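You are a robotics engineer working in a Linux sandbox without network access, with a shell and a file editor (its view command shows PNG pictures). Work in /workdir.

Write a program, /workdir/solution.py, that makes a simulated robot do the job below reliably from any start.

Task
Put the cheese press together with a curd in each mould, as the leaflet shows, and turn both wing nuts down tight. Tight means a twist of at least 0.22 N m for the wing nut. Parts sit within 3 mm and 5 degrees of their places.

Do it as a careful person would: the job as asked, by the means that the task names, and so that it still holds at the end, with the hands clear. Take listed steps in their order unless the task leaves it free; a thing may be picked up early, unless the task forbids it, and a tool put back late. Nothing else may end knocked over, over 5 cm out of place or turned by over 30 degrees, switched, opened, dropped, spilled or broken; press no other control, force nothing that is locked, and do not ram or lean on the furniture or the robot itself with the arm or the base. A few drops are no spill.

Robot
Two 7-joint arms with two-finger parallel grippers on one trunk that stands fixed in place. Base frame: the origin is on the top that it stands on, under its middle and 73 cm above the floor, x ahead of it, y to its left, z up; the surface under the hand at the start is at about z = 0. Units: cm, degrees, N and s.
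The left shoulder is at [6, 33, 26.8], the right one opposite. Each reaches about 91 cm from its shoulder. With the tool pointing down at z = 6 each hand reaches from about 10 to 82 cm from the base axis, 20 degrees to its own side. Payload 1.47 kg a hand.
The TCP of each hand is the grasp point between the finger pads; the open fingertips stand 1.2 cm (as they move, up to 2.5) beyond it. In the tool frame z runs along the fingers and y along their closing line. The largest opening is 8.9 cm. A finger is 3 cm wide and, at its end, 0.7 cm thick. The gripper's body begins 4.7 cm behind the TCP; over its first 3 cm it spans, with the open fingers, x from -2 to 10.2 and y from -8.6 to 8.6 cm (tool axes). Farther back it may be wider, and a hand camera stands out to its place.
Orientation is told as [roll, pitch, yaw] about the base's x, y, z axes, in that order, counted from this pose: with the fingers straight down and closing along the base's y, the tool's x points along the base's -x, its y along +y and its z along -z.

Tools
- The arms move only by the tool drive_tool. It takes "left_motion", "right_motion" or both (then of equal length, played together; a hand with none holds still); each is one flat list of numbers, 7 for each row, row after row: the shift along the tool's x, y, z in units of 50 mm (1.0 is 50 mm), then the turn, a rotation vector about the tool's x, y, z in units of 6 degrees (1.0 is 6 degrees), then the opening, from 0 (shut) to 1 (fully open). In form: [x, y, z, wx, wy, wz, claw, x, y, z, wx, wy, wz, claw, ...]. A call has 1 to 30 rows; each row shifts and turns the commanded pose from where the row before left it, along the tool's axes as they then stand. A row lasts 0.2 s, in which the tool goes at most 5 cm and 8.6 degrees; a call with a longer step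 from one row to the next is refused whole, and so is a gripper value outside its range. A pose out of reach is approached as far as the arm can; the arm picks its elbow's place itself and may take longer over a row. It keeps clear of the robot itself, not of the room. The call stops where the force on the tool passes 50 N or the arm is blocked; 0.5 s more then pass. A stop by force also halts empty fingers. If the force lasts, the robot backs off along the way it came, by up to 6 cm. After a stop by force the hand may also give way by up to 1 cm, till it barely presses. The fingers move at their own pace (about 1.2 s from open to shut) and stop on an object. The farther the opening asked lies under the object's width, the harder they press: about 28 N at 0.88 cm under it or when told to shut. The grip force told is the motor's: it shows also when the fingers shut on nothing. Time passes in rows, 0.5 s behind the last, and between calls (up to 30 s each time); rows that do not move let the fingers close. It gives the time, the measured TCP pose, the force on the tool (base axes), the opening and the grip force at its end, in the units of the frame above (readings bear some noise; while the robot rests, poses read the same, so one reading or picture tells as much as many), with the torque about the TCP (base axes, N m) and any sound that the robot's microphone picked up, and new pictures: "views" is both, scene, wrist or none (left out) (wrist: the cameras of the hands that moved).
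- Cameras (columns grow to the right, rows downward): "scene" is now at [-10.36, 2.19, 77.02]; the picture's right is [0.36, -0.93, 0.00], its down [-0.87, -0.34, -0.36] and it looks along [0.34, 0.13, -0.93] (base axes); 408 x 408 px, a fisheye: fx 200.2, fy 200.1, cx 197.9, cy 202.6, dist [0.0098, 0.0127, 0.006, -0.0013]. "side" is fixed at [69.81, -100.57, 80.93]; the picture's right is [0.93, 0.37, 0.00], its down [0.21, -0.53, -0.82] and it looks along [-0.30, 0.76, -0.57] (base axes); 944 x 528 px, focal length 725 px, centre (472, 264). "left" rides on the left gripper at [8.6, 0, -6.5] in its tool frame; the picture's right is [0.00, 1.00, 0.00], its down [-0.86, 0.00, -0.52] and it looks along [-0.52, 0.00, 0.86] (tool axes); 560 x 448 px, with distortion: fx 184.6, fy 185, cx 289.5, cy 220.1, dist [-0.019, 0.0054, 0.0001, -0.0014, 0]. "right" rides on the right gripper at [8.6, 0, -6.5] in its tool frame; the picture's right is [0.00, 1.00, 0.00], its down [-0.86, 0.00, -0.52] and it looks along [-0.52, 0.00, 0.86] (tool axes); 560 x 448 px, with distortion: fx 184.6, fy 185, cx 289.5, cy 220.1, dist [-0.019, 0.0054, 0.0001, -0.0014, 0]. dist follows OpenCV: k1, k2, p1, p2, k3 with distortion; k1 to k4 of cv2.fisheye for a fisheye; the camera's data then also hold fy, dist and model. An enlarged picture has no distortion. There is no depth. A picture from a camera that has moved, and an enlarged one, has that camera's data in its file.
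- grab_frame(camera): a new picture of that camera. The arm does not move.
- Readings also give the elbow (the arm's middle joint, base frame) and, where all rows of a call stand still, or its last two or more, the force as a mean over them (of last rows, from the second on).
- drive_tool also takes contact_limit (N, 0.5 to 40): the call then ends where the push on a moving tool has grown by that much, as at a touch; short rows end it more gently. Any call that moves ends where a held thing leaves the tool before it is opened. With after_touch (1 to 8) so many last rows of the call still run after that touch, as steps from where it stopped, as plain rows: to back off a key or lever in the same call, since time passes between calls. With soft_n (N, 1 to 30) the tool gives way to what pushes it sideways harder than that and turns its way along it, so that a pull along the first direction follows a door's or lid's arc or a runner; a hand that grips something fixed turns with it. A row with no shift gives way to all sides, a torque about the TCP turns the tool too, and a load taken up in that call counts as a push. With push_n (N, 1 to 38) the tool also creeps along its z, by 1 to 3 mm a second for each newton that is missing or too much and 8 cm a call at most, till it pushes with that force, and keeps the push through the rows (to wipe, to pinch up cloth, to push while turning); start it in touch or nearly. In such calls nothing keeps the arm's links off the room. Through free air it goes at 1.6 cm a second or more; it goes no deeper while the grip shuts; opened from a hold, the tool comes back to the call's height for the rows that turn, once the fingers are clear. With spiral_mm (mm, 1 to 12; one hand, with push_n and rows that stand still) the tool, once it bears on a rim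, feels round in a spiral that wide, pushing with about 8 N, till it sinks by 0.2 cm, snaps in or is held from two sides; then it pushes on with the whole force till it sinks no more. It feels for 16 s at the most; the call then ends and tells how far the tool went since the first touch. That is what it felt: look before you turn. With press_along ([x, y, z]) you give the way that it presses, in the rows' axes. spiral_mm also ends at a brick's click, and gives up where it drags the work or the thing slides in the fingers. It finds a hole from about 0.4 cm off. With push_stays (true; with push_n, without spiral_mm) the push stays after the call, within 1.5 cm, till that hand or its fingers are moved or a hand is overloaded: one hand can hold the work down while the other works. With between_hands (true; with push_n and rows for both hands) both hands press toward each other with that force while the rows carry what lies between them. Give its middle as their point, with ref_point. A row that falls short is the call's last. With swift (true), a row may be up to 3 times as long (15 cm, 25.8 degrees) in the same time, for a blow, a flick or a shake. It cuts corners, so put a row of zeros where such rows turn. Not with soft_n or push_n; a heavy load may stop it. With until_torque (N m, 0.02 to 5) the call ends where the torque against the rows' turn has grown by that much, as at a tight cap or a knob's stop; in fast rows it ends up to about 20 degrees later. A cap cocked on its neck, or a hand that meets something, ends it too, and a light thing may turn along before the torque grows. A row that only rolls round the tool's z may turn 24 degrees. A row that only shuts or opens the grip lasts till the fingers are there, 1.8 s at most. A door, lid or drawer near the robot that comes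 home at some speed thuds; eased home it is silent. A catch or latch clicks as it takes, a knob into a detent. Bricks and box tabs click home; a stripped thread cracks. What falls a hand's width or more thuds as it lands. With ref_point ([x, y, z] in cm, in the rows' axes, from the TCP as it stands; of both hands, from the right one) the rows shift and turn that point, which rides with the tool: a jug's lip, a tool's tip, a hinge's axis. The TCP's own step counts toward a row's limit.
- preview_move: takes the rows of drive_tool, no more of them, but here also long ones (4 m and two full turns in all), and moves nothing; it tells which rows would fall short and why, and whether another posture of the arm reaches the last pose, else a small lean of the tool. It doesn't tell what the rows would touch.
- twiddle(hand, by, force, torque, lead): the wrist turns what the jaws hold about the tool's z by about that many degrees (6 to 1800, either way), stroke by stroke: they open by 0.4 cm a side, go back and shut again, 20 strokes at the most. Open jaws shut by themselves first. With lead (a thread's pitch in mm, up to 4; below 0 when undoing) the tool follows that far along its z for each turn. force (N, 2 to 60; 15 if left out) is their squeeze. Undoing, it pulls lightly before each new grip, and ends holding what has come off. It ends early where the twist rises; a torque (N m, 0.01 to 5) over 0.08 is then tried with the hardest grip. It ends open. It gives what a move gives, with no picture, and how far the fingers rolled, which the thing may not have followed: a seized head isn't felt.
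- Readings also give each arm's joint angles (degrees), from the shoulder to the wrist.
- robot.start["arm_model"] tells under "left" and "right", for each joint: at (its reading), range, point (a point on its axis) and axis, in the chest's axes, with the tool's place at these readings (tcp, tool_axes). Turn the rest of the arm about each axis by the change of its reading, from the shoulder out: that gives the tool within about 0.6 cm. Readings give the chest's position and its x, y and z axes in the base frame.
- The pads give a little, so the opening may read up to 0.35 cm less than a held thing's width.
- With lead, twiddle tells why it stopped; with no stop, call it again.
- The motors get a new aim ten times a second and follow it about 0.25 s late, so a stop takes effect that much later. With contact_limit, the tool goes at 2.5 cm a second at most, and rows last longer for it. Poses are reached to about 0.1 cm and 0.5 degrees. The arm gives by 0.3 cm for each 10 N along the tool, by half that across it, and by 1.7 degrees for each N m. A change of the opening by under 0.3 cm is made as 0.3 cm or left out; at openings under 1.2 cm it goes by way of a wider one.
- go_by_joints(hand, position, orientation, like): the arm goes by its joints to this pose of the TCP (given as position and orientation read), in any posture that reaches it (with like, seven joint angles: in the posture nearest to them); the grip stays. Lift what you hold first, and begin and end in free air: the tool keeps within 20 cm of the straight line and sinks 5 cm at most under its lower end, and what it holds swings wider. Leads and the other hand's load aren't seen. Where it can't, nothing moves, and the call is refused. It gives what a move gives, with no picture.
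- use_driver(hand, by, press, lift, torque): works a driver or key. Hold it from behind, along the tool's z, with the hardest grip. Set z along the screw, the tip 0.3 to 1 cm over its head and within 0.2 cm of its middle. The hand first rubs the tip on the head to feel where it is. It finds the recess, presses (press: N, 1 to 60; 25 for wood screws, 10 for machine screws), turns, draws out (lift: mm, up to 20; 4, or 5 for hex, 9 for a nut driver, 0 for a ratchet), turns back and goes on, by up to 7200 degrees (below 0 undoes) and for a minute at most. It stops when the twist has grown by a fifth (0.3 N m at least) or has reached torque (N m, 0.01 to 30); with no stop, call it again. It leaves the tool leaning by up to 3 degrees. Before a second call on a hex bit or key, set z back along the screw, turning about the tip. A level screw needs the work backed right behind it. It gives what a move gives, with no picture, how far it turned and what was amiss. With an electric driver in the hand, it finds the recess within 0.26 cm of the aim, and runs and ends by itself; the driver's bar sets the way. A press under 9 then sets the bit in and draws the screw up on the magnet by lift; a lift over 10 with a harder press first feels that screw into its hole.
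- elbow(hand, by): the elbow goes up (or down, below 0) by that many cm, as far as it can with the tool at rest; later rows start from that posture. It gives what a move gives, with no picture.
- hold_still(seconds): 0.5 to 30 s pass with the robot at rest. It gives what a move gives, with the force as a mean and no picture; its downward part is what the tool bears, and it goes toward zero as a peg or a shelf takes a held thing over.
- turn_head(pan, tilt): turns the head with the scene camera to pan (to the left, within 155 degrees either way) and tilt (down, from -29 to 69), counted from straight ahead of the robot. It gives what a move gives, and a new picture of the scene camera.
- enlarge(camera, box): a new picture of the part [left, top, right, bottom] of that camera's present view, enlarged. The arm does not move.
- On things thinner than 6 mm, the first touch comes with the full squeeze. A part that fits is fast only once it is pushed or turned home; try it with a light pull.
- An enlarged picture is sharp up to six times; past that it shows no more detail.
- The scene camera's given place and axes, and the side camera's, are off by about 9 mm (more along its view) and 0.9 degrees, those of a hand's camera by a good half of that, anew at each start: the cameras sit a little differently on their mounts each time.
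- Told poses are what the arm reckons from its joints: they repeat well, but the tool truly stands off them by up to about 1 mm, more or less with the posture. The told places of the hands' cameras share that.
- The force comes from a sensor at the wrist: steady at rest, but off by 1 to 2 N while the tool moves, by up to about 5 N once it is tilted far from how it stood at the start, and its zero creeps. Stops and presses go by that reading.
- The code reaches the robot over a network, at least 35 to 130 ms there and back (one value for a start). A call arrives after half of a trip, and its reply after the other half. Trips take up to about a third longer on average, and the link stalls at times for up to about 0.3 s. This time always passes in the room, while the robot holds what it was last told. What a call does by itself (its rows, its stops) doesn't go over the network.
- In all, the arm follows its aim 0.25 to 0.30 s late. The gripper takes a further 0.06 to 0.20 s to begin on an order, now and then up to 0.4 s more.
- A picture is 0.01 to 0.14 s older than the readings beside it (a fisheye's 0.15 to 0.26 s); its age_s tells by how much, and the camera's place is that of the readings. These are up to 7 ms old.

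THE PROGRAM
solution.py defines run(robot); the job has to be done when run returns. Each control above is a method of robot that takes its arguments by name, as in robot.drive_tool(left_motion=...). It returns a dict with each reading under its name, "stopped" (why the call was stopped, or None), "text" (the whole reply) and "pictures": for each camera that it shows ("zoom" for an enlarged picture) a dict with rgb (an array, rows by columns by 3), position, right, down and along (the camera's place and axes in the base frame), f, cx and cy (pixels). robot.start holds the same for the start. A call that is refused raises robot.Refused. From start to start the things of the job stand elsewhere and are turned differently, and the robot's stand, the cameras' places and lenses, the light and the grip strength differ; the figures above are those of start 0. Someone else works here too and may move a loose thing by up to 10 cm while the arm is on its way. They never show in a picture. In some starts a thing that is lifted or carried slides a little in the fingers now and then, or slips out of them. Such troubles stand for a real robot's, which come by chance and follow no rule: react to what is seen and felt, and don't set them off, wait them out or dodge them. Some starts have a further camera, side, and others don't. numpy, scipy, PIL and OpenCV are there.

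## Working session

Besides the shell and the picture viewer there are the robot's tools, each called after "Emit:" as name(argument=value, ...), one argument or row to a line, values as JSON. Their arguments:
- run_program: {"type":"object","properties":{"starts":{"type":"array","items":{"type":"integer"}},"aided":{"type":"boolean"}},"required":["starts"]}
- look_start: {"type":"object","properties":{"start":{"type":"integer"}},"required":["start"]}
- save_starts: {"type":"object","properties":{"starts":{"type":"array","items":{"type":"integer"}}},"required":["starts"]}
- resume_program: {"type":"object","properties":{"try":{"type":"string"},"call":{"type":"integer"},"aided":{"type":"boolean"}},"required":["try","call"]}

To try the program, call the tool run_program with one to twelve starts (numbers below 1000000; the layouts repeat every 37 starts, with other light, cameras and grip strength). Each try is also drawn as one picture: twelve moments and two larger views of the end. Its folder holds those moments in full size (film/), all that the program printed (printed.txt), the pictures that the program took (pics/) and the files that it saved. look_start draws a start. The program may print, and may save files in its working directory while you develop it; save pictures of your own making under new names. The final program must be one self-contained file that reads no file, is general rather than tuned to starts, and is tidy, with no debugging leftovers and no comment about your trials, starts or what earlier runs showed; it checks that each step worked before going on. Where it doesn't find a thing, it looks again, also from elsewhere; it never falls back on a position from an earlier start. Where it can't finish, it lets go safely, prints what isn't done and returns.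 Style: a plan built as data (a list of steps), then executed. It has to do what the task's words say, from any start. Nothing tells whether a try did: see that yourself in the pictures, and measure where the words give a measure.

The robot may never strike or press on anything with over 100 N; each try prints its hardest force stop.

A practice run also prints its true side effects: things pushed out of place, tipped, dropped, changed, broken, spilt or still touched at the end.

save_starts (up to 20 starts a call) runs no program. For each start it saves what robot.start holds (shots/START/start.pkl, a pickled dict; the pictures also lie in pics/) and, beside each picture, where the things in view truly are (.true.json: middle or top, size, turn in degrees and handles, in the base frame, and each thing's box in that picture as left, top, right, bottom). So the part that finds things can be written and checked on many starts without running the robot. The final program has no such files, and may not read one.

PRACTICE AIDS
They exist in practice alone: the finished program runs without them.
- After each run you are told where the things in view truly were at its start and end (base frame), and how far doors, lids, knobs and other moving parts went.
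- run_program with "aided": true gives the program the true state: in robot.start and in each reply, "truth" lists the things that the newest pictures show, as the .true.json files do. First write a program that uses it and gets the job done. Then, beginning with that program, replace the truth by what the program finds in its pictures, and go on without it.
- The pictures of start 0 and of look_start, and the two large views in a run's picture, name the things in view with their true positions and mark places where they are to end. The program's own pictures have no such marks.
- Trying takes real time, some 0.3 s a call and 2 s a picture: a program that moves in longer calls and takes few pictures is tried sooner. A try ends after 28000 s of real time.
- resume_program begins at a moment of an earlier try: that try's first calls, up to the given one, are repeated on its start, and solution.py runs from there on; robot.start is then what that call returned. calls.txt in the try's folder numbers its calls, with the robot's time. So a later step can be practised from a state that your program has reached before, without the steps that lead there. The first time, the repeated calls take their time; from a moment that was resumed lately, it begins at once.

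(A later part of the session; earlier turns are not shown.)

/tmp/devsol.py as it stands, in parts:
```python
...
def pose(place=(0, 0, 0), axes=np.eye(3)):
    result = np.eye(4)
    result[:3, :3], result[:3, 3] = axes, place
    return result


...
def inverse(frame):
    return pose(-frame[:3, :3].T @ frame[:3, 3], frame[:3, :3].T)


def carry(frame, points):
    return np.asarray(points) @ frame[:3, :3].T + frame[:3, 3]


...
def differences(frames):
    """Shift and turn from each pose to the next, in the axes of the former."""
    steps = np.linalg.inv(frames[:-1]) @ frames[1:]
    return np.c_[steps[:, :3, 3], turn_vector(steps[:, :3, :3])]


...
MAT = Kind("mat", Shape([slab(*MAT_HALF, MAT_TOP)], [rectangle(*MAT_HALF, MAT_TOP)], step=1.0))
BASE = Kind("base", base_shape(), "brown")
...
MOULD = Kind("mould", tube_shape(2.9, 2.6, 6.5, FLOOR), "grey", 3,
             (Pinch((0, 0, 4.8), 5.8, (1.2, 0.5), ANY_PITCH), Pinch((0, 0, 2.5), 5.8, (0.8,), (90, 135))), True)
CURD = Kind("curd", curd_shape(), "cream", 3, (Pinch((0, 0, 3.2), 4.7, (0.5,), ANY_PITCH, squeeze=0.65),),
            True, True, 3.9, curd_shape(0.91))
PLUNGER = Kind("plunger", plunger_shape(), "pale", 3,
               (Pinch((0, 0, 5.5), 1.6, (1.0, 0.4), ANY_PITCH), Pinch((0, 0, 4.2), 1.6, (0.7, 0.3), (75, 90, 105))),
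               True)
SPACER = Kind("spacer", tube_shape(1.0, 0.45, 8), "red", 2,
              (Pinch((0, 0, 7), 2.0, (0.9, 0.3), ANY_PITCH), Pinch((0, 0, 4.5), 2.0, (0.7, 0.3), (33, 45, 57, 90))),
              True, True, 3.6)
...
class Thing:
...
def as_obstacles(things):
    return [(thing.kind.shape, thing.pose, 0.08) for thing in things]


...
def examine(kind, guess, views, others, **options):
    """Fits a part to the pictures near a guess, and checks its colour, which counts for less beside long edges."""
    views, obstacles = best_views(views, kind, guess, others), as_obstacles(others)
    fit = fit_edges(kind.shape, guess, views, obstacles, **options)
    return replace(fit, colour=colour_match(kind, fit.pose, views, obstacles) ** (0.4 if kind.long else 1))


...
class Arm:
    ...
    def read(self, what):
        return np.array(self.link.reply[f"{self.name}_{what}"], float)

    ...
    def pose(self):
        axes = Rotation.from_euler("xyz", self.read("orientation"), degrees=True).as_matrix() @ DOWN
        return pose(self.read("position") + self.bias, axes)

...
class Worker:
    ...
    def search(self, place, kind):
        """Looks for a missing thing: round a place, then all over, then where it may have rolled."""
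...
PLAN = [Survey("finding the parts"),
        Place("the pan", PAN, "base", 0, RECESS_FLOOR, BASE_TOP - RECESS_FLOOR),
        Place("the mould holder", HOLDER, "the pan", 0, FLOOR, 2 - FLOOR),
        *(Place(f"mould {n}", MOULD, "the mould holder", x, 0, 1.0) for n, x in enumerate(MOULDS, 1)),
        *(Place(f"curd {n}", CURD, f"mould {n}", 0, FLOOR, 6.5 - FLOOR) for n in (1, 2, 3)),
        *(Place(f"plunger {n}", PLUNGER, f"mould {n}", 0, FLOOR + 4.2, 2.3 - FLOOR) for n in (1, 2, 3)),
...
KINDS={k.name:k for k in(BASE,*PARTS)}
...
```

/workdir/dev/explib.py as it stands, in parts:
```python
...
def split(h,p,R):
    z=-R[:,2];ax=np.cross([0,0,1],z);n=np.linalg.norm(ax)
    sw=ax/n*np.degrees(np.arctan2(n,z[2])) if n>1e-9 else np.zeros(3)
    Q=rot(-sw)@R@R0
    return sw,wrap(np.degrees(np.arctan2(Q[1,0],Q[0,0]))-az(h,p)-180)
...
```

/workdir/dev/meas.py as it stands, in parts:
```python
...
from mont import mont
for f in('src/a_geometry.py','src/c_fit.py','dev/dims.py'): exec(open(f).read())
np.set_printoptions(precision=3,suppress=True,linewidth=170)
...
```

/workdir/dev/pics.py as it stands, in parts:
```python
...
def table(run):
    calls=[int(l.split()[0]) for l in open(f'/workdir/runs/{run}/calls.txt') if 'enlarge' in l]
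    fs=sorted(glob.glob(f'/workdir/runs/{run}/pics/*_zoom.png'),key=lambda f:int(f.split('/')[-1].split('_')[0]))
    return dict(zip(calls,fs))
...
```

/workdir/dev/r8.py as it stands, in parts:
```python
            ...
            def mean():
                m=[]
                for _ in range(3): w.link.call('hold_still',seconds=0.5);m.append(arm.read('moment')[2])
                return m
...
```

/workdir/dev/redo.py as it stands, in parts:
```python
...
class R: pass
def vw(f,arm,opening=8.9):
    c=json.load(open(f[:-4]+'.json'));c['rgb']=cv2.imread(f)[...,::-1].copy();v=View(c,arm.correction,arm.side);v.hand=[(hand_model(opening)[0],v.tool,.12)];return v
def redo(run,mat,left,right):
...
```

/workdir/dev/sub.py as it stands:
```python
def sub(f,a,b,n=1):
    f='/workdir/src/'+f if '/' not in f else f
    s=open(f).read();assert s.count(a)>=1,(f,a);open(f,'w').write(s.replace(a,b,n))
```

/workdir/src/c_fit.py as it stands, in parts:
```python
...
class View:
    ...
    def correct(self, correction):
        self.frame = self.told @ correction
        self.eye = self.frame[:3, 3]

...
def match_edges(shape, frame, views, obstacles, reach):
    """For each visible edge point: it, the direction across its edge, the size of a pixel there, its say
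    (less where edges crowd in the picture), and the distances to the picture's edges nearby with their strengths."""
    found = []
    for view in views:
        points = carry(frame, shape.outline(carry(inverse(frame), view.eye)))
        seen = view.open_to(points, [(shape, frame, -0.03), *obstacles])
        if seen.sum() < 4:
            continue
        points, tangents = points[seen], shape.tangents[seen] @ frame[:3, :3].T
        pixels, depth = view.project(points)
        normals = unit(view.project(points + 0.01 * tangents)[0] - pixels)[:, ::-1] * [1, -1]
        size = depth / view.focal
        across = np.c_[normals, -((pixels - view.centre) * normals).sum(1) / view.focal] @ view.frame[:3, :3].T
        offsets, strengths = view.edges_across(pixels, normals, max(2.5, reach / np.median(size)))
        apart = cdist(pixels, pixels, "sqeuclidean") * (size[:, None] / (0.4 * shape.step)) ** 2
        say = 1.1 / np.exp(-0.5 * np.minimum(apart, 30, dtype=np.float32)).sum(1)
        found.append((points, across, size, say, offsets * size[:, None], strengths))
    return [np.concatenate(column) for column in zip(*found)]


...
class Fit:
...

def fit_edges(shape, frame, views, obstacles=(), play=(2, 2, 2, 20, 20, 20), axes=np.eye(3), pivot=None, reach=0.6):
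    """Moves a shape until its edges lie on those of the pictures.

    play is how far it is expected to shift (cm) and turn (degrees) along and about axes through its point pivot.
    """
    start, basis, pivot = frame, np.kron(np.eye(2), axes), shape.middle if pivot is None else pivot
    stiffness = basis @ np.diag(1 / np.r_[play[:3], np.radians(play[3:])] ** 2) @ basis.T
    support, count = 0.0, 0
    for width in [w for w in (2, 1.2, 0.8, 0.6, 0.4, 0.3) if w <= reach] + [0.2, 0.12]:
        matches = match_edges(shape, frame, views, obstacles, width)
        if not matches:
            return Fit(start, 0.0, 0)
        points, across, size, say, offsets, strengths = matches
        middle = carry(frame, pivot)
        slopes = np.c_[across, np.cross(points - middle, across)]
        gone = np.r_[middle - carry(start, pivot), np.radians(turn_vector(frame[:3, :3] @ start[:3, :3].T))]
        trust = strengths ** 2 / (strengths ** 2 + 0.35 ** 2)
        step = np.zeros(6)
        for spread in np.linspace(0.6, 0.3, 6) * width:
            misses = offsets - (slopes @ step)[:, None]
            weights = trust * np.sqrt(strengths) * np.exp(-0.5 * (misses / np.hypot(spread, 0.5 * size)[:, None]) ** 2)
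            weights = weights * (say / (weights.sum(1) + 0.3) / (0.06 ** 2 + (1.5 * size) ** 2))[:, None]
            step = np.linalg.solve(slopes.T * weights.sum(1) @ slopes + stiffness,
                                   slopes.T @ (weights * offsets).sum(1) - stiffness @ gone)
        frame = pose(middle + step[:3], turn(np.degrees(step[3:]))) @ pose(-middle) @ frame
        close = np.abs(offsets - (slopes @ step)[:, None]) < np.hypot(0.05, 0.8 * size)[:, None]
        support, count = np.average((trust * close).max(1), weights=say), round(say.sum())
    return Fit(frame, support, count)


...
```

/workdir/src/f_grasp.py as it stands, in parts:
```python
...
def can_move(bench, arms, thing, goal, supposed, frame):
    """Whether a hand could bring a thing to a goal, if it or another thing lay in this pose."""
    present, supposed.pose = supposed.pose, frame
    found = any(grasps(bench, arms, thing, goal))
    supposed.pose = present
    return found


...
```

View /tmp/m.jpg

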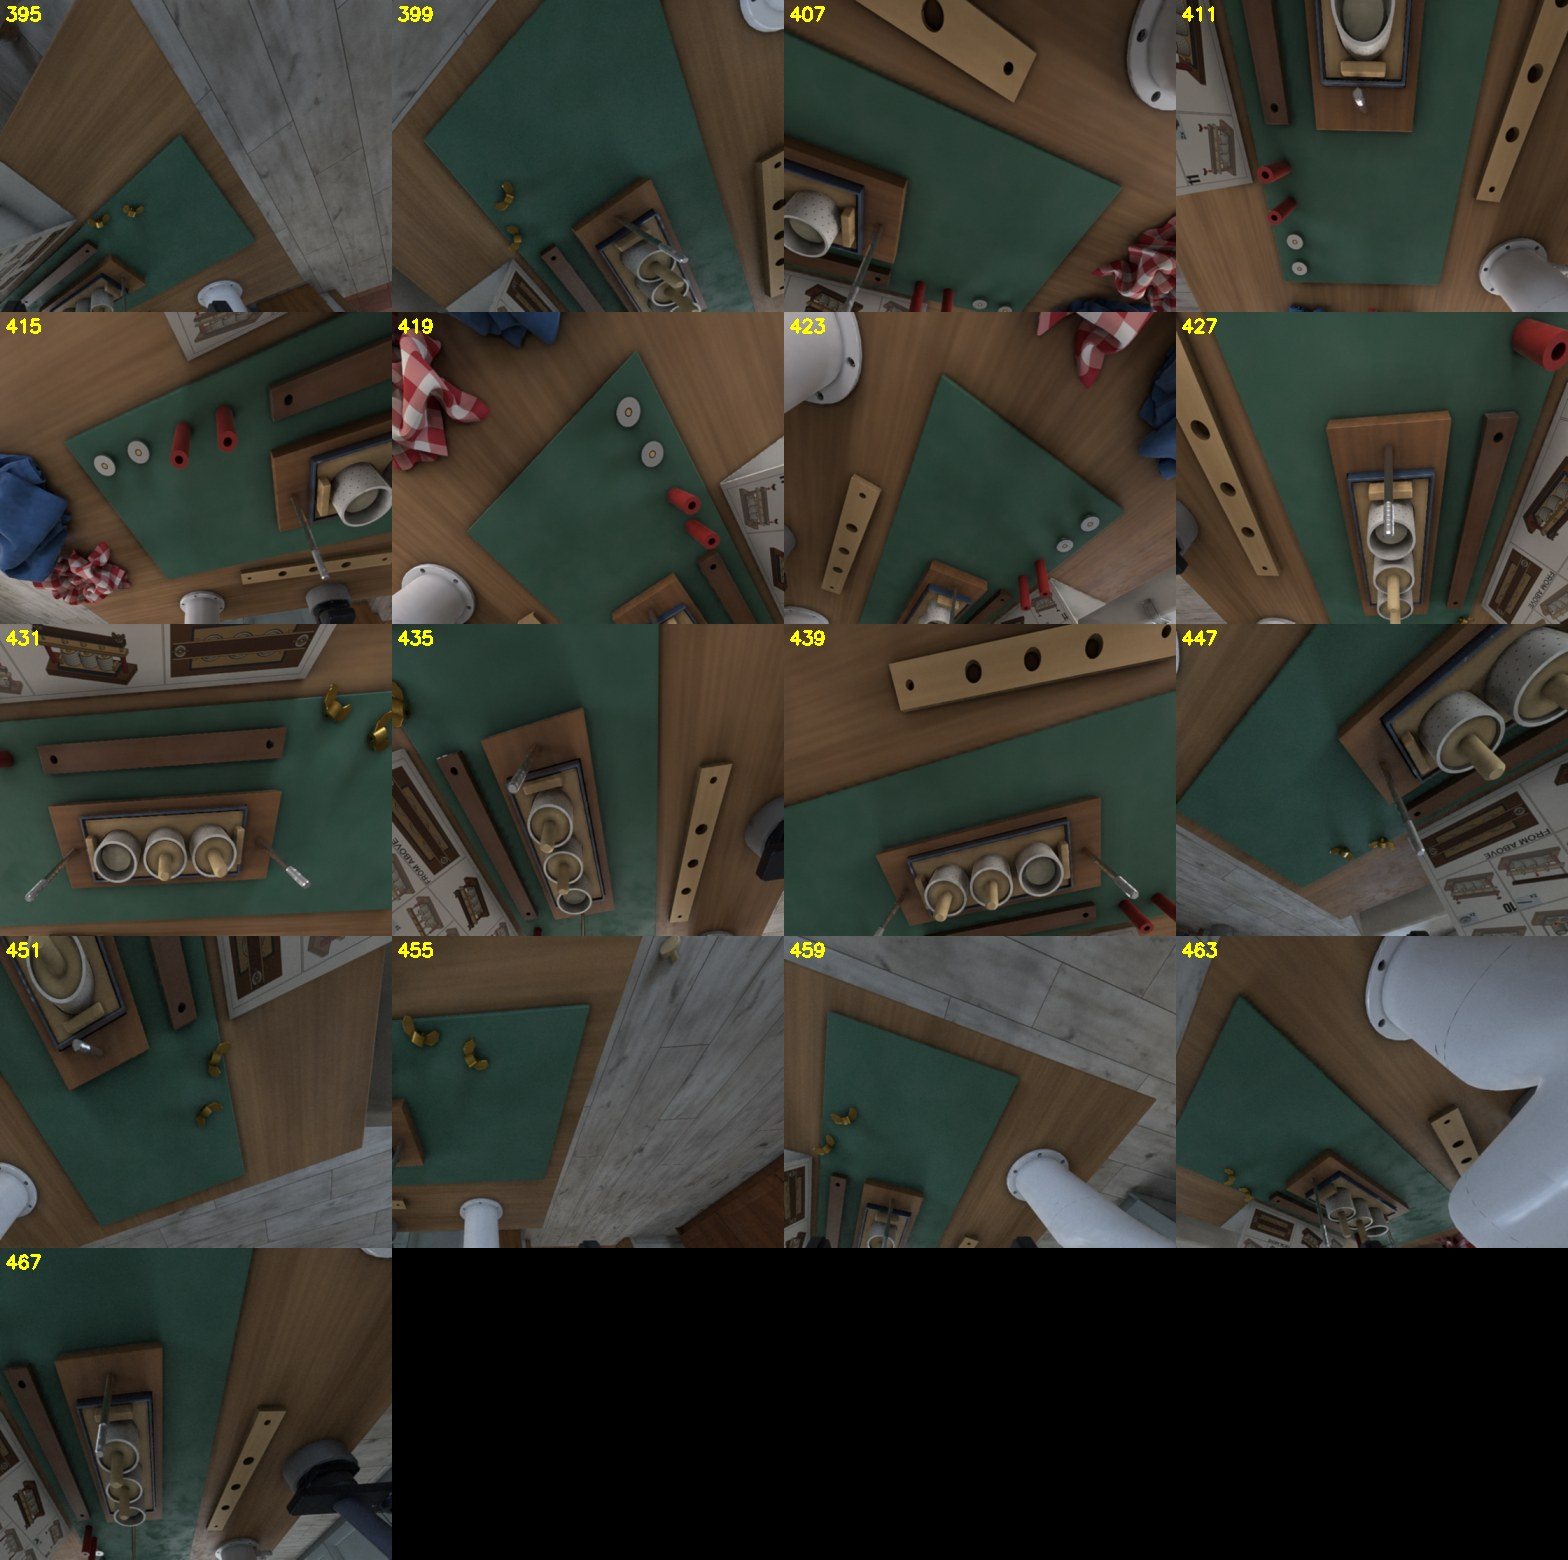

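```bash
cd /workdir; sed -n 60,192p src/a_geometry.py; cat > /tmp/d.py <<'E'
import glob,re,numpy as np
for f in sorted(glob.glob('/workdir/runs/04[7]*/out.txt')+glob.glob('/workdir/runs/050*/out.txt')):
    L=[l for l in open(f) if 'recheck' in l][:18];t=L[0].split()[0] if L else 0;L=[l for l in L if l.split()[0]==t]
    s={}
    for l in L:
        m=re.search(r'recheck (.*) False (\S+) (\S+)',l)
        if m: s.setdefault('R' if m[1] in('mould','curd','plunger','wing nut') else 'L',[]).append(float(m[2]))
    print(f.split('/')[-2],{k:(len(v),round(np.median(v),2),min(v)) for k,v in s.items()})
E
python3 /tmp/d.py
```

```text
def heading(vector):
    return np.degrees(np.arctan2(vector[1], vector[0]))


def swing(start, end):
    """Rotation vector of the shortest turn that takes one direction to another."""
    axis = np.cross(start, end)
    return unit(axis) * np.degrees(np.arctan2(np.linalg.norm(axis), np.dot(start, end)))


def lean(frame):
    """Angle between a frame's z and the vertical."""
    return np.degrees(np.arccos(np.clip(frame[2, 2], -1, 1)))


def differences(frames):
    """Shift and turn from each pose to the next, in the axes of the former."""
    steps = np.linalg.inv(frames[:-1]) @ frames[1:]
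    return np.c_[steps[:, :3, 3], turn_vector(steps[:, :3, :3])]


def alike(first, second, distance, angle):
    miss = differences(np.array([first, second]))[0]
    return np.linalg.norm(miss[:3]) < distance and np.linalg.norm(miss[3:]) < angle


class Convex:
    """The convex hull of some corners, less some convex holes."""

    def __init__(self, corners, holes=()):
        self.corners, self.holes = np.asarray(corners, float), holes
        planes = np.unique(ConvexHull(self.corners).equations.round(6), axis=0)
        self.normals, self.offsets = planes[:, :3].T, planes[:, 3]

    def distance(self, points):
        gap = (points @ self.normals + self.offsets).max(-1)
        for hole in self.holes:
            gap = np.maximum(gap, -hole.distance(points))
        return gap

    def span(self, points, rays, grow):
        """How far along each ray it enters and leaves the hull."""
        height = points @ self.normals + self.offsets - grow
        slope = rays @ self.normals
        slope[np.abs(slope) < 1e-9] = 1e-9
        crossing = -height / slope
        return (np.maximum(np.where(slope < 0, crossing, -1e9).max(1), 0),
                np.minimum(np.where(slope > 0, crossing, 1e9).min(1), 1))

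    def hides(self, points, eye, grow):
        rays = eye - points
        enter, leave = self.span(points, rays, grow)
        hidden = leave > enter
        for hole in self.holes:
            hole_enter, hole_leave = hole.span(points, rays, -grow)
            hidden &= (hole_enter > enter) | (hole_leave < leave)
        return hidden


def box(xs, ys, zs, holes=()):
    return Convex(list(itertools.product(xs, ys, zs)), holes)


def circle(radius, z, x=0.0, count=24):
    angle = np.arange(count + 1) * 2 * np.pi / count
    return np.c_[x + radius * np.cos(angle), radius * np.sin(angle), np.full(count + 1, z)]


def drum(radius, low, high, x=0.0, holes=()):
    return Convex(np.r_[circle(radius, low, x), circle(radius, high, x)], holes)


def rectangle(half_x, half_y, z, x=0.0):
    return np.array([[x + a * half_x, b * half_y, z] for a, b in ((1, 1), (-1, 1), (-1, -1), (1, -1), (1, 1))])


class Shape:
    """A rigid thing: its solids, and the edges that show in a picture.

    paths are polylines, rings are (radius, z, x) and walls are upright cylinders (radius, low, high, x).
    """

    def __init__(self, solids, paths=(), rings=(), walls=(), step=0.5):
        self.solids, self.step = solids, step
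        points, tangents, radii = [np.zeros((0, 3))], [np.zeros((0, 3))], []

        def add_line(start, end, radius):
            count = max(1, round(np.linalg.norm(end - start) / step))
            points.append(start + np.outer((np.arange(count) + 0.5) / count, end - start))
            tangents.append(np.tile(unit(end - start), (count, 1)))
            radii.extend([radius] * count)

        for path in paths:
            for start, end in zip(path, path[1:]):
                add_line(start, end, 0)
        for radius, z, x in rings:
            ring = circle(radius, z, x, max(16, round(2 * np.pi * radius / step)))[:-1]
            points.append(ring)
            tangents.append(unit(np.cross(Z, ring - x * X)))
            radii.extend([0] * len(ring))
        for radius, low, high, x in walls:
            for side in (-1, 1):
                add_line(np.array([x, 0, low]), np.array([x, 0, high]), side * radius)
        self.points, self.tangents, self.radii = np.vstack(points), np.vstack(tangents), np.array(radii)
        self.corners = np.vstack([solid.corners for solid in solids])
        self.middle = (self.corners.min(0) + self.corners.max(0)) / 2
        self.reach = np.linalg.norm(self.corners - self.middle, axis=1).max()

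    def outline(self, eye):
        """The edge points, with those of the walls put on their silhouettes as seen from eye."""
        toward = (eye - self.points) * [1, 1, 0]
        share = np.clip(self.radii / np.maximum(np.linalg.norm(toward, axis=1), 1e-6), -1, 1)[:, None]
        toward = unit(toward)
        return self.points + self.radii[:, None] * (share * toward + np.sqrt(1 - share ** 2) * np.cross(Z, toward))

    def distance(self, points):
        return np.min([solid.distance(points) for solid in self.solids], axis=0)

    def hides(self, points, eye, grow):
        return np.any([solid.hides(points, eye, grow) for solid in self.solids], axis=0)

    def layer(self, inner, outer, count):
        """Points that lie between two distances from the surface."""
        low, high = self.corners.min(0) - outer, self.corners.max(0) + outer
        points = np.random.default_rng(0).uniform(low, high, (60000, 3))
        gap = np.concatenate([self.distance(batch) for batch in np.split(points, 30)])
        return points[(gap > inner) & (gap < outer)][:count]

    def probes(self):
        """A few points within the shape, a few just outside it, and a few on its edges."""
        edges = self.points[self.radii == 0]
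        return self.layer(-1.0, -0.03, 90), self.layer(0.5, 1.1, 90), edges[::max(1, len(edges) // 50)]
047_start41 {'L': (7, np.float64(0.92), 0.81), 'R': (11, np.float64(0.8), 0.66)}
047_start42 {'L': (7, np.float64(0.88), 0.78), 'R': (11, np.float64(0.85), 0.78)}
047_start46 {'L': (7, np.float64(0.88), 0.76), 'R': (11, np.float64(0.87), 0.79)}
047_start48 {'L': (7, np.float64(0.87), 0.77), 'R': (11, np.float64(0.84), 0.73)}
047_start49 {'L': (7, np.float64(0.85), 0.79), 'R': (11, np.float64(0.79), 0.71)}
047_start50 {'L': (7, np.float64(0.87), 0.82), 'R': (11, np.float64(0.88), 0.81)}
047_start51 {'L': (7, np.float64(0.85), 0.77), 'R': (11, np.float64(0.85), 0.78)}
047_start53 {'L': (7, np.float64(0.87), 0.83), 'R': (11, np.float64(0.8), 0.75)}
047_start54 {'L': (7, np.float64(0.87), 0.73), 'R': (11, np.float64(0.81), 0.71)}
047_start55 {'L': (7, np.float64(0.88), 0.81), 'R': (11, np.float64(0.83), 0.76)}
047_start59 {'L': (7, np.float64(0.91), 0.81), 'R': (11, np.float64(0.85), 0.79)}
047_start60 {'L': (7, np.float64(0.86), 0.68), 'R': (11, np.float64(0.84), 0.75)}
050_start108 {'L': (7, np.float64(0.91), 0.79), 'R': (11, np.float64(0.87), 0.83)}
050_start43 {'L': (7, np.float64(0.86), 0.8), 'R': (11, np.float64(0.85), 0.71)}
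050_start52 {'L': (7, np.float64(0.87), 0.79), 'R': (11, np.float64(0.87), 0.84)}
050_start58 {'L': (7, np.float64(0.83), 0.68), 'R': (11, np.float64(0.85), 0.73)}
050_start61 {'L': (7, np.float64(0.81), 0.77), 'R': (11, np.float64(0.8), 0.7)}
050_start62 {'L': (7, np.float64(0.86), 0.74), 'R': (11, np.float64(0.78), 0.73)}
050_start63 {'L': (7, np.float64(0.77), 0.7), 'R': (11, np.float64(0.84), 0.74)}
050_start64 {'L': (7, np.float64(0.85), 0.79), 'R': (11, np.float64(0.81), 0.76)}
050_start65 {'L': (7, np.float64(0.88), 0.78), 'R': (11, np.float64(0.81), 0.72)}
050_start66 {'L': (7, np.float64(0.87), 0.76), 'R': (11, np.float64(0.82), 0.76)}
050_start69 {'L': (7, np.float64(0.9), 0.81), 'R': (11, np.float64(0.82), 0.75)}
050_start70 {'L': (7, np.float64(0.77), 0.67), 'R': (11, np.float64(0.87), 0.75)}
```

```bash
cd /workdir; cat > /tmp/e.py <<'E'
exec(open('dev/sub.py').read())
sub('c_fit.py','''def fit_edges(shape, frame, views, obstacles=(), play=(2, 2, 2, 20, 20, 20), axes=np.eye(3), pivot=None, reach=0.6):
    """Moves a shape until its edges lie on those of the pictures.

    play is how far it is expected to shift (cm) and turn (degrees) along and about axes through its point pivot.
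    """
''','''def fit_edges(shape, frame, views, obstacles=(), play=(2, 2, 2, 20, 20, 20), axes=np.eye(3), pivot=None, reach=0.6,
              riders=()):
    """Moves a shape until its edges lie on those of the pictures.

    play is how far it is expected to shift (cm) and turn (degrees) along and about axes through its point pivot.
    riders are (shape, pose) pairs that move with it, and whose edges count too.
    """
''')
sub('c_fit.py','''        matches = match_edges(shape, frame, views, obstacles, width)
        if not matches:
            return Fit(start, 0.0, 0)
        points, across, size, say, offsets, strengths = matches
''','''        matches = [match for one, place in [(shape, start), *riders]
                   for match in match_edges(one, frame @ inverse(start) @ place, views, obstacles, width)]
        if not matches:
            return Fit(start, 0.0, 0)
        points, across, size, say, offsets, strengths = map(np.concatenate, zip(*matches))
''')
sub('c_fit.py','''    return [np.concatenate(column) for column in zip(*found)]
''','''    return found
''')
sub('c_fit.py','''    """For each visible edge point: it, the direction across its edge, the size of a pixel there, its say
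    (less where edges crowd in the picture), and the distances to the picture's edges nearby with their strengths."""''',
'''    """For each picture and visible edge point: it, the direction across its edge, the size of a pixel there, its say
    (less where edges crowd in the picture), and the distances to the picture's edges nearby with their strengths."""''')
E
python3 /tmp/e.py; grep -n "match_edges" src/*.py; cat > /tmp/f.py <<'E'
exec(open('/workdir/dev/redo.py').read())
def align(views,marks,others,use,play=(0.15,0.15,0.15,0.3,0.3,0.3),rounds=2,reach=0.6):
    for side in (-1,1):
        own=[v for v in views if v.side==side]
        if len(own)<2: continue
        P=[t.pose for t in marks]
        for _ in range(rounds):
            P=[fit_edges(t.kind.shape,p,own,as_obstacles([o for o in others if o is not t]),play=(1,1,0.001,0.001,0.001,2),reach=reach).pose for t,p in zip(marks,P)]
            for v in own:
                f=fit_edges(marks[0].kind.shape,P[0],[v],as_obstacles([o for o in others if o not in marks]),play=play,pivot=carry(inverse(P[0]),v.eye),riders=[(t.kind.shape,p) for t,p in zip(marks[1:],P[1:])],reach=reach)
                if f.support>0.4: v.correct(inverse(v.told)@P[0]@inverse(f.pose)@v.frame)
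def load(run):
    if run.startswith('052'):
        d=pickle.load(open('/tmp/s80.pkl','rb'));T=table(run);r=R();r.start=pickle.load(open(f'/workdir/shots/6/start.pkl','rb'));w=Worker(r,PLAN)
        for a,c in zip(w.arms,d['corr']): a.correction=c
        things=[Thing(BASE,d['things'][0][1])]+[Thing(k,pose((x,y,z))) for k,x,y,z in [(MOULD,15.7,-19.3,0.05),(MOULD,26.1,-23.5,1),(MOULD,22.1,-35.1,1),(CURD,33.2,-18,1),(CURD,33.2,-26.5,1),(CURD,31.7,-33.2,1),(PLUNGER,41.5,-18,1),(PLUNGER,41.5,-26.5,1),(PLUNGER,39.9,-33.2,1),(SPACER,50.4,30.2,1),(SPACER,48,25.5,1)]]
        return Thing(MAT,d['mat']),things,[vw(T[k],w.arms[k>50]) for k in T if 17<=k<=89]
    d=pickle.load(open(f'/workdir/runs/{run}/state_00.pkl','rb'));T=table(run);V=[]
    for k in T:
        if k>9 and k in d['sides']:
            a=R();i=d['sides'][k]=='right';a.correction=d['arms'][i]['correction'];a.side=1-2*i;v=vw(T[k],a)
            if v.focal>250: V.append(v)
    return Thing(MAT,d['mat']),[Thing(KINDS[n],p) for n,p,_ in d['things']],V
for run in sys.argv[1:]:
    mat,things,V=load(run);C=[inverse(v.told)@v.frame for v in V];base=things[0]
    for name,marks,kw in (('none',None,{}),('mat',[mat],{}),('mat+base',[mat,base],{}),('mat+base 1',[mat,base],dict(rounds=1)),('m+b loose',[mat,base],dict(play=(.3,.3,.3,.5,.5,.5)))):
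        for v,c in zip(V,C): v.correct(c)
        t0=time.time()
        if marks: align(V,marks,[base],0,**kw)
        t1=time.time()-t0
        F=[examine(t.kind,t.pose,V,[o for o in things if o is not t],reach=.8) for t in things[1:]];S=np.array([f.support for f in F])
        print(run,f'{name:11}',f'mean {S.mean():.2f} min {S.min():.2f}',S,f'{t1:.1f}s dz',np.mean([f.pose[2,3]-t.pose[2,3] for f,t in zip(F,things[1:])]).round(2))
E
cd /tmp; python3 /tmp/f.py 052_start80 050_start63 050_start70 050_start52 047_start41 2>&1 | cut -c1-220
```

```text
src/c_fit.py:60:def match_edges(shape, frame, views, obstacles, reach):
src/c_fit.py:110:                   for match in match_edges(one, frame @ inverse(start) @ place, views, obstacles, width)]
052_start80 none        mean 0.55 min 0.39 [0.49 0.46 0.55 0.39 0.5  0.55 0.46 0.43 0.47 0.88 0.82] 0.0s dz 0.15
052_start80 mat         mean 0.66 min 0.57 [0.57 0.66 0.62 0.66 0.68 0.7  0.57 0.71 0.72 0.72 0.65] 0.6s dz 0.15
052_start80 mat+base    mean 0.77 min 0.65 [0.72 0.76 0.65 0.76 0.74 0.76 0.8  0.78 0.8  0.82 0.84] 1.7s dz 0.05
052_start80 mat+base 1  mean 0.76 min 0.66 [0.68 0.76 0.66 0.75 0.75 0.76 0.8  0.77 0.78 0.81 0.85] 0.8s dz 0.03
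052_start80 m+b loose   mean 0.78 min 0.73 [0.74 0.77 0.73 0.76 0.78 0.81 0.81 0.8  0.83 0.74 0.78] 1.6s dz 0.08
050_start63 none        mean 0.80 min 0.70 [0.7  0.85 0.77 0.83 0.88 0.84 0.77 0.84 0.81 0.86 0.83 0.84 0.86 0.74 0.72 0.82 0.74 0.78 0.79] 0.0s dz 0.03
050_start63 mat         mean 0.62 min 0.41 [0.54 0.53 0.56 0.75 0.74 0.68 0.6  0.68 0.71 0.69 0.63 0.69 0.65 0.5  0.5  0.71 0.61 0.41 0.5 ] 0.6s dz 0.07
050_start63 mat+base    mean 0.76 min 0.61 [0.61 0.81 0.81 0.85 0.82 0.75 0.8  0.82 0.79 0.78 0.81 0.78 0.73 0.75 0.74 0.73 0.64 0.75 0.73] 1.7s dz 0.02
050_start63 mat+base 1  mean 0.78 min 0.61 [0.61 0.82 0.81 0.85 0.86 0.78 0.79 0.83 0.81 0.82 0.83 0.8  0.75 0.75 0.74 0.77 0.66 0.76 0.75] 0.8s dz 0.02
050_start63 m+b loose   mean 0.72 min 0.54 [0.54 0.74 0.8  0.83 0.81 0.69 0.8  0.82 0.77 0.74 0.81 0.77 0.68 0.66 0.67 0.71 0.61 0.66 0.59] 1.6s dz 0.01
050_start70 none        mean 0.83 min 0.67 [0.67 0.83 0.76 0.92 0.87 0.87 0.89 0.86 0.89 0.89 0.86 0.86 0.88 0.75 0.77 0.84 0.75 0.79 0.78] 0.0s dz -0.02
050_start70 mat         mean 0.72 min 0.39 [0.52 0.5  0.62 0.91 0.78 0.83 0.81 0.85 0.86 0.87 0.82 0.84 0.84 0.42 0.39 0.86 0.75 0.59 0.57] 0.5s dz 0.04
050_start70 mat+base    mean 0.82 min 0.65 [0.65 0.83 0.74 0.92 0.86 0.83 0.83 0.85 0.89 0.88 0.86 0.85 0.85 0.74 0.75 0.86 0.77 0.78 0.8 ] 1.7s dz 0.09
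050_start70 mat+base 1  mean 0.82 min 0.65 [0.65 0.83 0.74 0.92 0.86 0.84 0.85 0.85 0.89 0.88 0.86 0.85 0.86 0.73 0.75 0.86 0.78 0.79 0.8 ] 0.8s dz 0.08
050_start70 m+b loose   mean 0.77 min 0.56 [0.56 0.7  0.73 0.92 0.86 0.83 0.82 0.85 0.89 0.88 0.86 0.84 0.85 0.62 0.61 0.86 0.78 0.59 0.64] 1.6s dz 0.08
050_start52 none        mean 0.87 min 0.79 [0.79 0.88 0.92 0.93 0.86 0.88 0.89 0.9  0.87 0.88 0.87 0.87 0.88 0.87 0.81 0.86 0.84 0.84 0.8 ] 0.0s dz 0.01
050_start52 mat         mean 0.81 min 0.66 [0.71 0.79 0.91 0.88 0.87 0.8  0.88 0.89 0.77 0.83 0.84 0.85 0.86 0.74 0.66 0.75 0.82 0.79 0.8 ] 0.5s dz 0.13
050_start52 mat+base    mean 0.86 min 0.80 [0.8  0.88 0.93 0.93 0.84 0.87 0.84 0.89 0.87 0.89 0.87 0.85 0.86 0.9  0.82 0.86 0.81 0.83 0.8 ] 1.5s dz 0.08
050_start52 mat+base 1  mean 0.86 min 0.80 [0.8  0.88 0.93 0.93 0.85 0.89 0.85 0.89 0.87 0.89 0.87 0.85 0.86 0.89 0.85 0.86 0.82 0.83 0.8 ] 0.8s dz 0.07
050_start52 m+b loose   mean 0.86 min 0.78 [0.78 0.87 0.93 0.93 0.85 0.86 0.84 0.89 0.87 0.89 0.87 0.85 0.86 0.85 0.81 0.86 0.81 0.83 0.79] 1.5s dz 0.09
047_start41 none        mean 0.82 min 0.66 [0.81 0.92 0.92 0.86 0.79 0.77 0.84 0.84 0.8  0.86 0.8  0.75 0.8  0.94 0.92 0.69 0.66 0.81 0.8 ] 0.0s dz 0.02
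047_start41 mat         mean 0.81 min 0.68 [0.7  0.84 0.91 0.88 0.86 0.77 0.84 0.8  0.81 0.83 0.84 0.8  0.76 0.87 0.79 0.77 0.68 0.82 0.79] 0.5s dz 0.1
047_start41 mat+base    mean 0.84 min 0.69 [0.81 0.92 0.92 0.92 0.88 0.79 0.82 0.83 0.83 0.86 0.85 0.8  0.76 0.9  0.93 0.79 0.69 0.8  0.8 ] 1.5s dz 0.07
047_start41 mat+base 1  mean 0.84 min 0.69 [0.81 0.92 0.92 0.92 0.88 0.78 0.81 0.83 0.83 0.86 0.85 0.8  0.77 0.92 0.93 0.79 0.69 0.79 0.8 ] 0.8s dz 0.06
047_start41 m+b loose   mean 0.84 min 0.68 [0.8  0.92 0.92 0.92 0.89 0.81 0.82 0.83 0.83 0.86 0.85 0.8  0.75 0.9  0.93 0.77 0.68 0.8  0.8 ] 1.5s dz 0.08
```

```bash
cd /tmp; python3 - <<'E'
s=open('/tmp/f.py').read()
s=s.replace("(('none',None,{}),('mat',[mat],{}),('mat+base',[mat,base],{}),('mat+base 1',[mat,base],dict(rounds=1)),('m+b loose',[mat,base],dict(play=(.3,.3,.3,.5,.5,.5))))",
"(('none',None,{}),('base',[base],dict(rounds=1)),('base tight',[base],dict(rounds=1,play=(.08,.08,.08,.2,.2,.2))),('base loose',[base],dict(rounds=1,play=(.25,.25,.25,.4,.4,.4))),('m+b tight',[mat,base],dict(rounds=1,play=(.08,.08,.08,.2,.2,.2),reach=.4)))")
s=s.replace("    for name,marks,kw","    for side in (1,-1): own=[v for v in V if v.side==side];print('   base/mat support',[round(fit_edges(t.kind.shape,t.pose,own,play=(1,1,1,.05,.05,2)).support,2) for t in (base,mat)],differences(np.array([mat.pose,fit_edges(MAT.shape,mat.pose,own,play=(1,1,1,.05,.05,2)).pose]))[0])\n    for name,marks,kw")
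open('/tmp/f.py','w').write(s)
E
python3 /tmp/f.py 052_start80 050_start63 050_start70 050_start52 047_start41 050_start62 050_start61 2>&1 | cut -c1-220
```

```text
   base/mat support [np.float64(0.88), np.float64(0.61)] [-0.02 -0.04 -0.17 -0.01  0.01 -0.02]
   base/mat support [np.float64(0.61), np.float64(0.39)] [ 0.15 -0.   -0.09 -0.01 -0.02  0.38]
052_start80 none        mean 0.55 min 0.39 [0.49 0.46 0.55 0.39 0.5  0.55 0.46 0.43 0.47 0.88 0.82] 0.0s dz 0.15
052_start80 base        mean 0.80 min 0.69 [0.69 0.76 0.71 0.77 0.79 0.83 0.81 0.8  0.83 0.88 0.9 ] 0.5s dz -0.04
052_start80 base tight  mean 0.78 min 0.67 [0.67 0.74 0.7  0.77 0.78 0.81 0.8  0.77 0.8  0.88 0.88] 0.5s dz -0.05
052_start80 base loose  mean 0.80 min 0.71 [0.71 0.76 0.73 0.76 0.79 0.83 0.81 0.8  0.82 0.88 0.89] 0.5s dz -0.03
052_start80 m+b tight   mean 0.75 min 0.63 [0.69 0.73 0.63 0.74 0.73 0.75 0.78 0.75 0.73 0.82 0.85] 0.6s dz -0.02
   base/mat support [np.float64(0.84), np.float64(0.3)] [ 0.01  0.2   0.7   0.01 -0.01 -0.69]
   base/mat support [np.float64(0.9), np.float64(0.37)] [ 0.28 -0.   -0.12 -0.01  0.04  0.01]
050_start63 none        mean 0.80 min 0.70 [0.7  0.85 0.77 0.83 0.88 0.84 0.77 0.84 0.81 0.86 0.83 0.84 0.86 0.74 0.72 0.82 0.74 0.78 0.79] 0.0s dz 0.03
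050_start63 base        mean 0.82 min 0.72 [0.72 0.86 0.82 0.86 0.89 0.86 0.79 0.83 0.82 0.85 0.84 0.83 0.86 0.78 0.75 0.83 0.75 0.78 0.77] 0.5s dz -0.01
050_start63 base tight  mean 0.82 min 0.73 [0.73 0.86 0.82 0.85 0.88 0.85 0.79 0.84 0.83 0.85 0.84 0.83 0.87 0.78 0.76 0.84 0.75 0.78 0.78] 0.5s dz -0.01
050_start63 base loose  mean 0.81 min 0.71 [0.71 0.86 0.82 0.86 0.88 0.85 0.79 0.83 0.82 0.85 0.85 0.82 0.86 0.78 0.74 0.81 0.73 0.77 0.76] 0.5s dz -0.01
050_start63 m+b tight   mean 0.80 min 0.63 [0.63 0.82 0.82 0.85 0.89 0.85 0.79 0.82 0.82 0.85 0.83 0.82 0.83 0.74 0.74 0.81 0.71 0.77 0.76] 0.6s dz 0.02
   base/mat support [np.float64(0.83), np.float64(0.68)] [ 0.06 -0.03 -0.21 -0.02  0.01  0.04]
   base/mat support [np.float64(0.9), np.float64(0.79)] [-0.05 -0.02 -0.12 -0.03 -0.02 -0.03]
050_start70 none        mean 0.83 min 0.67 [0.67 0.83 0.76 0.92 0.87 0.87 0.89 0.86 0.89 0.89 0.86 0.86 0.88 0.75 0.77 0.84 0.75 0.79 0.78] 0.0s dz -0.02
050_start70 base        mean 0.83 min 0.67 [0.67 0.85 0.78 0.92 0.87 0.87 0.9  0.85 0.89 0.89 0.85 0.85 0.88 0.76 0.78 0.86 0.79 0.78 0.79] 0.5s dz -0.01
050_start70 base tight  mean 0.83 min 0.68 [0.68 0.85 0.78 0.92 0.87 0.88 0.89 0.85 0.89 0.89 0.85 0.86 0.89 0.77 0.78 0.86 0.77 0.78 0.8 ] 0.5s dz -0.01
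050_start70 base loose  mean 0.83 min 0.65 [0.65 0.85 0.78 0.92 0.87 0.87 0.9  0.85 0.89 0.89 0.85 0.84 0.88 0.76 0.76 0.86 0.8  0.78 0.78] 0.5s dz -0.01
050_start70 m+b tight   mean 0.82 min 0.66 [0.66 0.84 0.76 0.92 0.87 0.84 0.88 0.85 0.88 0.88 0.86 0.86 0.86 0.74 0.74 0.87 0.78 0.78 0.8 ] 0.6s dz 0.06
   base/mat support [np.float64(0.84), np.float64(0.63)] [-0.01 -0.13 -0.24  0.01  0.02  0.01]
   base/mat support [np.float64(0.91), np.float64(0.7)] [ 0.06  0.03 -0.16  0.04  0.02  0.08]
050_start52 none        mean 0.87 min 0.79 [0.79 0.88 0.92 0.93 0.86 0.88 0.89 0.9  0.87 0.88 0.87 0.87 0.88 0.87 0.81 0.86 0.84 0.84 0.8 ] 0.0s dz 0.01
050_start52 base        mean 0.88 min 0.81 [0.81 0.88 0.93 0.93 0.87 0.9  0.89 0.89 0.87 0.89 0.87 0.87 0.89 0.93 0.9  0.86 0.84 0.84 0.81] 0.5s dz -0.01
050_start52 base tight  mean 0.88 min 0.81 [0.81 0.88 0.93 0.93 0.88 0.9  0.89 0.89 0.87 0.89 0.87 0.87 0.89 0.93 0.9  0.87 0.85 0.84 0.81] 0.5s dz -0.01
050_start52 base loose  mean 0.88 min 0.80 [0.81 0.88 0.93 0.93 0.87 0.9  0.88 0.9  0.87 0.89 0.87 0.87 0.89 0.93 0.9  0.85 0.84 0.84 0.8 ] 0.5s dz -0.01
050_start52 m+b tight   mean 0.86 min 0.78 [0.8  0.88 0.93 0.93 0.85 0.89 0.85 0.89 0.87 0.89 0.87 0.85 0.86 0.9  0.86 0.86 0.82 0.83 0.78] 0.6s dz 0.05
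   base/mat support [np.float64(0.9), np.float64(0.71)] [ 0.01  0.03 -0.14  0.   -0.04 -0.09]
   base/mat support [np.float64(0.85), np.float64(0.65)] [-0.    0.   -0.12  0.05 -0.    0.02]
047_start41 none        mean 0.82 min 0.66 [0.81 0.92 0.92 0.86 0.79 0.77 0.84 0.84 0.8  0.86 0.8  0.75 0.8  0.94 0.92 0.69 0.66 0.81 0.8 ] 0.0s dz 0.02
047_start41 base        mean 0.84 min 0.69 [0.81 0.92 0.93 0.9  0.88 0.8  0.82 0.83 0.82 0.86 0.84 0.82 0.81 0.94 0.93 0.8  0.69 0.8  0.79] 0.5s dz -0.02
047_start41 base tight  mean 0.84 min 0.70 [0.82 0.92 0.92 0.9  0.89 0.8  0.83 0.83 0.83 0.86 0.86 0.82 0.81 0.94 0.93 0.78 0.7  0.8  0.79] 0.5s dz -0.02
047_start41 base loose  mean 0.84 min 0.68 [0.81 0.92 0.93 0.9  0.88 0.79 0.82 0.83 0.82 0.86 0.85 0.82 0.78 0.94 0.93 0.8  0.68 0.79 0.79] 0.5s dz -0.01
047_start41 m+b tight   mean 0.84 min 0.70 [0.81 0.92 0.92 0.91 0.89 0.78 0.82 0.83 0.82 0.86 0.85 0.81 0.78 0.92 0.93 0.79 0.7  0.8  0.8 ] 0.6s dz 0.04
   base/mat support [np.float64(0.87), np.float64(0.7)] [ 0.03 -0.06 -0.18  0.04  0.02  0.01]
   base/mat support [np.float64(0.86), np.float64(0.68)] [ 0.24  0.   -0.18  0.06  0.05  0.05]
050_start62 none        mean 0.80 min 0.73 [0.74 0.89 0.89 0.86 0.78 0.76 0.78 0.79 0.76 0.75 0.81 0.78 0.84 0.86 0.78 0.74 0.73 0.79 0.79] 0.0s dz 0.01
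050_start62 base        mean 0.81 min 0.70 [0.77 0.89 0.92 0.88 0.78 0.84 0.77 0.83 0.81 0.7  0.82 0.83 0.83 0.89 0.88 0.76 0.7  0.78 0.78] 0.5s dz -0.01
050_start62 base tight  mean 0.81 min 0.71 [0.77 0.9  0.92 0.88 0.78 0.84 0.77 0.82 0.81 0.71 0.83 0.83 0.83 0.88 0.87 0.77 0.71 0.78 0.79] 0.5s dz -0.01
050_start62 base loose  mean 0.81 min 0.70 [0.77 0.89 0.92 0.87 0.78 0.84 0.78 0.83 0.81 0.7  0.82 0.82 0.83 0.89 0.89 0.76 0.7  0.78 0.78] 0.5s dz -0.01
050_start62 m+b tight   mean 0.81 min 0.71 [0.76 0.89 0.92 0.87 0.73 0.84 0.71 0.82 0.81 0.75 0.83 0.82 0.82 0.86 0.78 0.8  0.72 0.78 0.78] 0.6s dz 0.07
   base/mat support [np.float64(0.87), np.float64(0.73)] [ 0.07  0.1  -0.19  0.02 -0.03 -0.33]
   base/mat support [np.float64(0.79), np.float64(0.63)] [ 0.29 -0.06 -0.17 -0.02 -0.07  0.  ]
050_start61 none        mean 0.80 min 0.70 [0.79 0.9  0.87 0.77 0.86 0.8  0.82 0.84 0.71 0.84 0.77 0.83 0.73 0.84 0.81 0.7  0.73 0.8  0.8 ] 0.0s dz -0.03
050_start61 base        mean 0.84 min 0.78 [0.78 0.9  0.87 0.87 0.87 0.87 0.84 0.86 0.83 0.85 0.82 0.86 0.86 0.88 0.84 0.81 0.79 0.79 0.79] 0.6s dz -0.02
050_start61 base tight  mean 0.84 min 0.78 [0.78 0.9  0.87 0.87 0.87 0.88 0.86 0.86 0.83 0.86 0.82 0.86 0.86 0.88 0.85 0.8  0.78 0.79 0.81] 0.6s dz -0.03
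050_start61 base loose  mean 0.84 min 0.78 [0.78 0.9  0.86 0.87 0.87 0.87 0.84 0.86 0.83 0.85 0.82 0.86 0.85 0.88 0.85 0.81 0.8  0.79 0.79] 0.7s dz -0.02
050_start61 m+b tight   mean 0.83 min 0.78 [0.78 0.88 0.87 0.87 0.86 0.85 0.81 0.85 0.83 0.85 0.82 0.83 0.86 0.82 0.85 0.8  0.78 0.78 0.81] 0.7s dz 0.04
```

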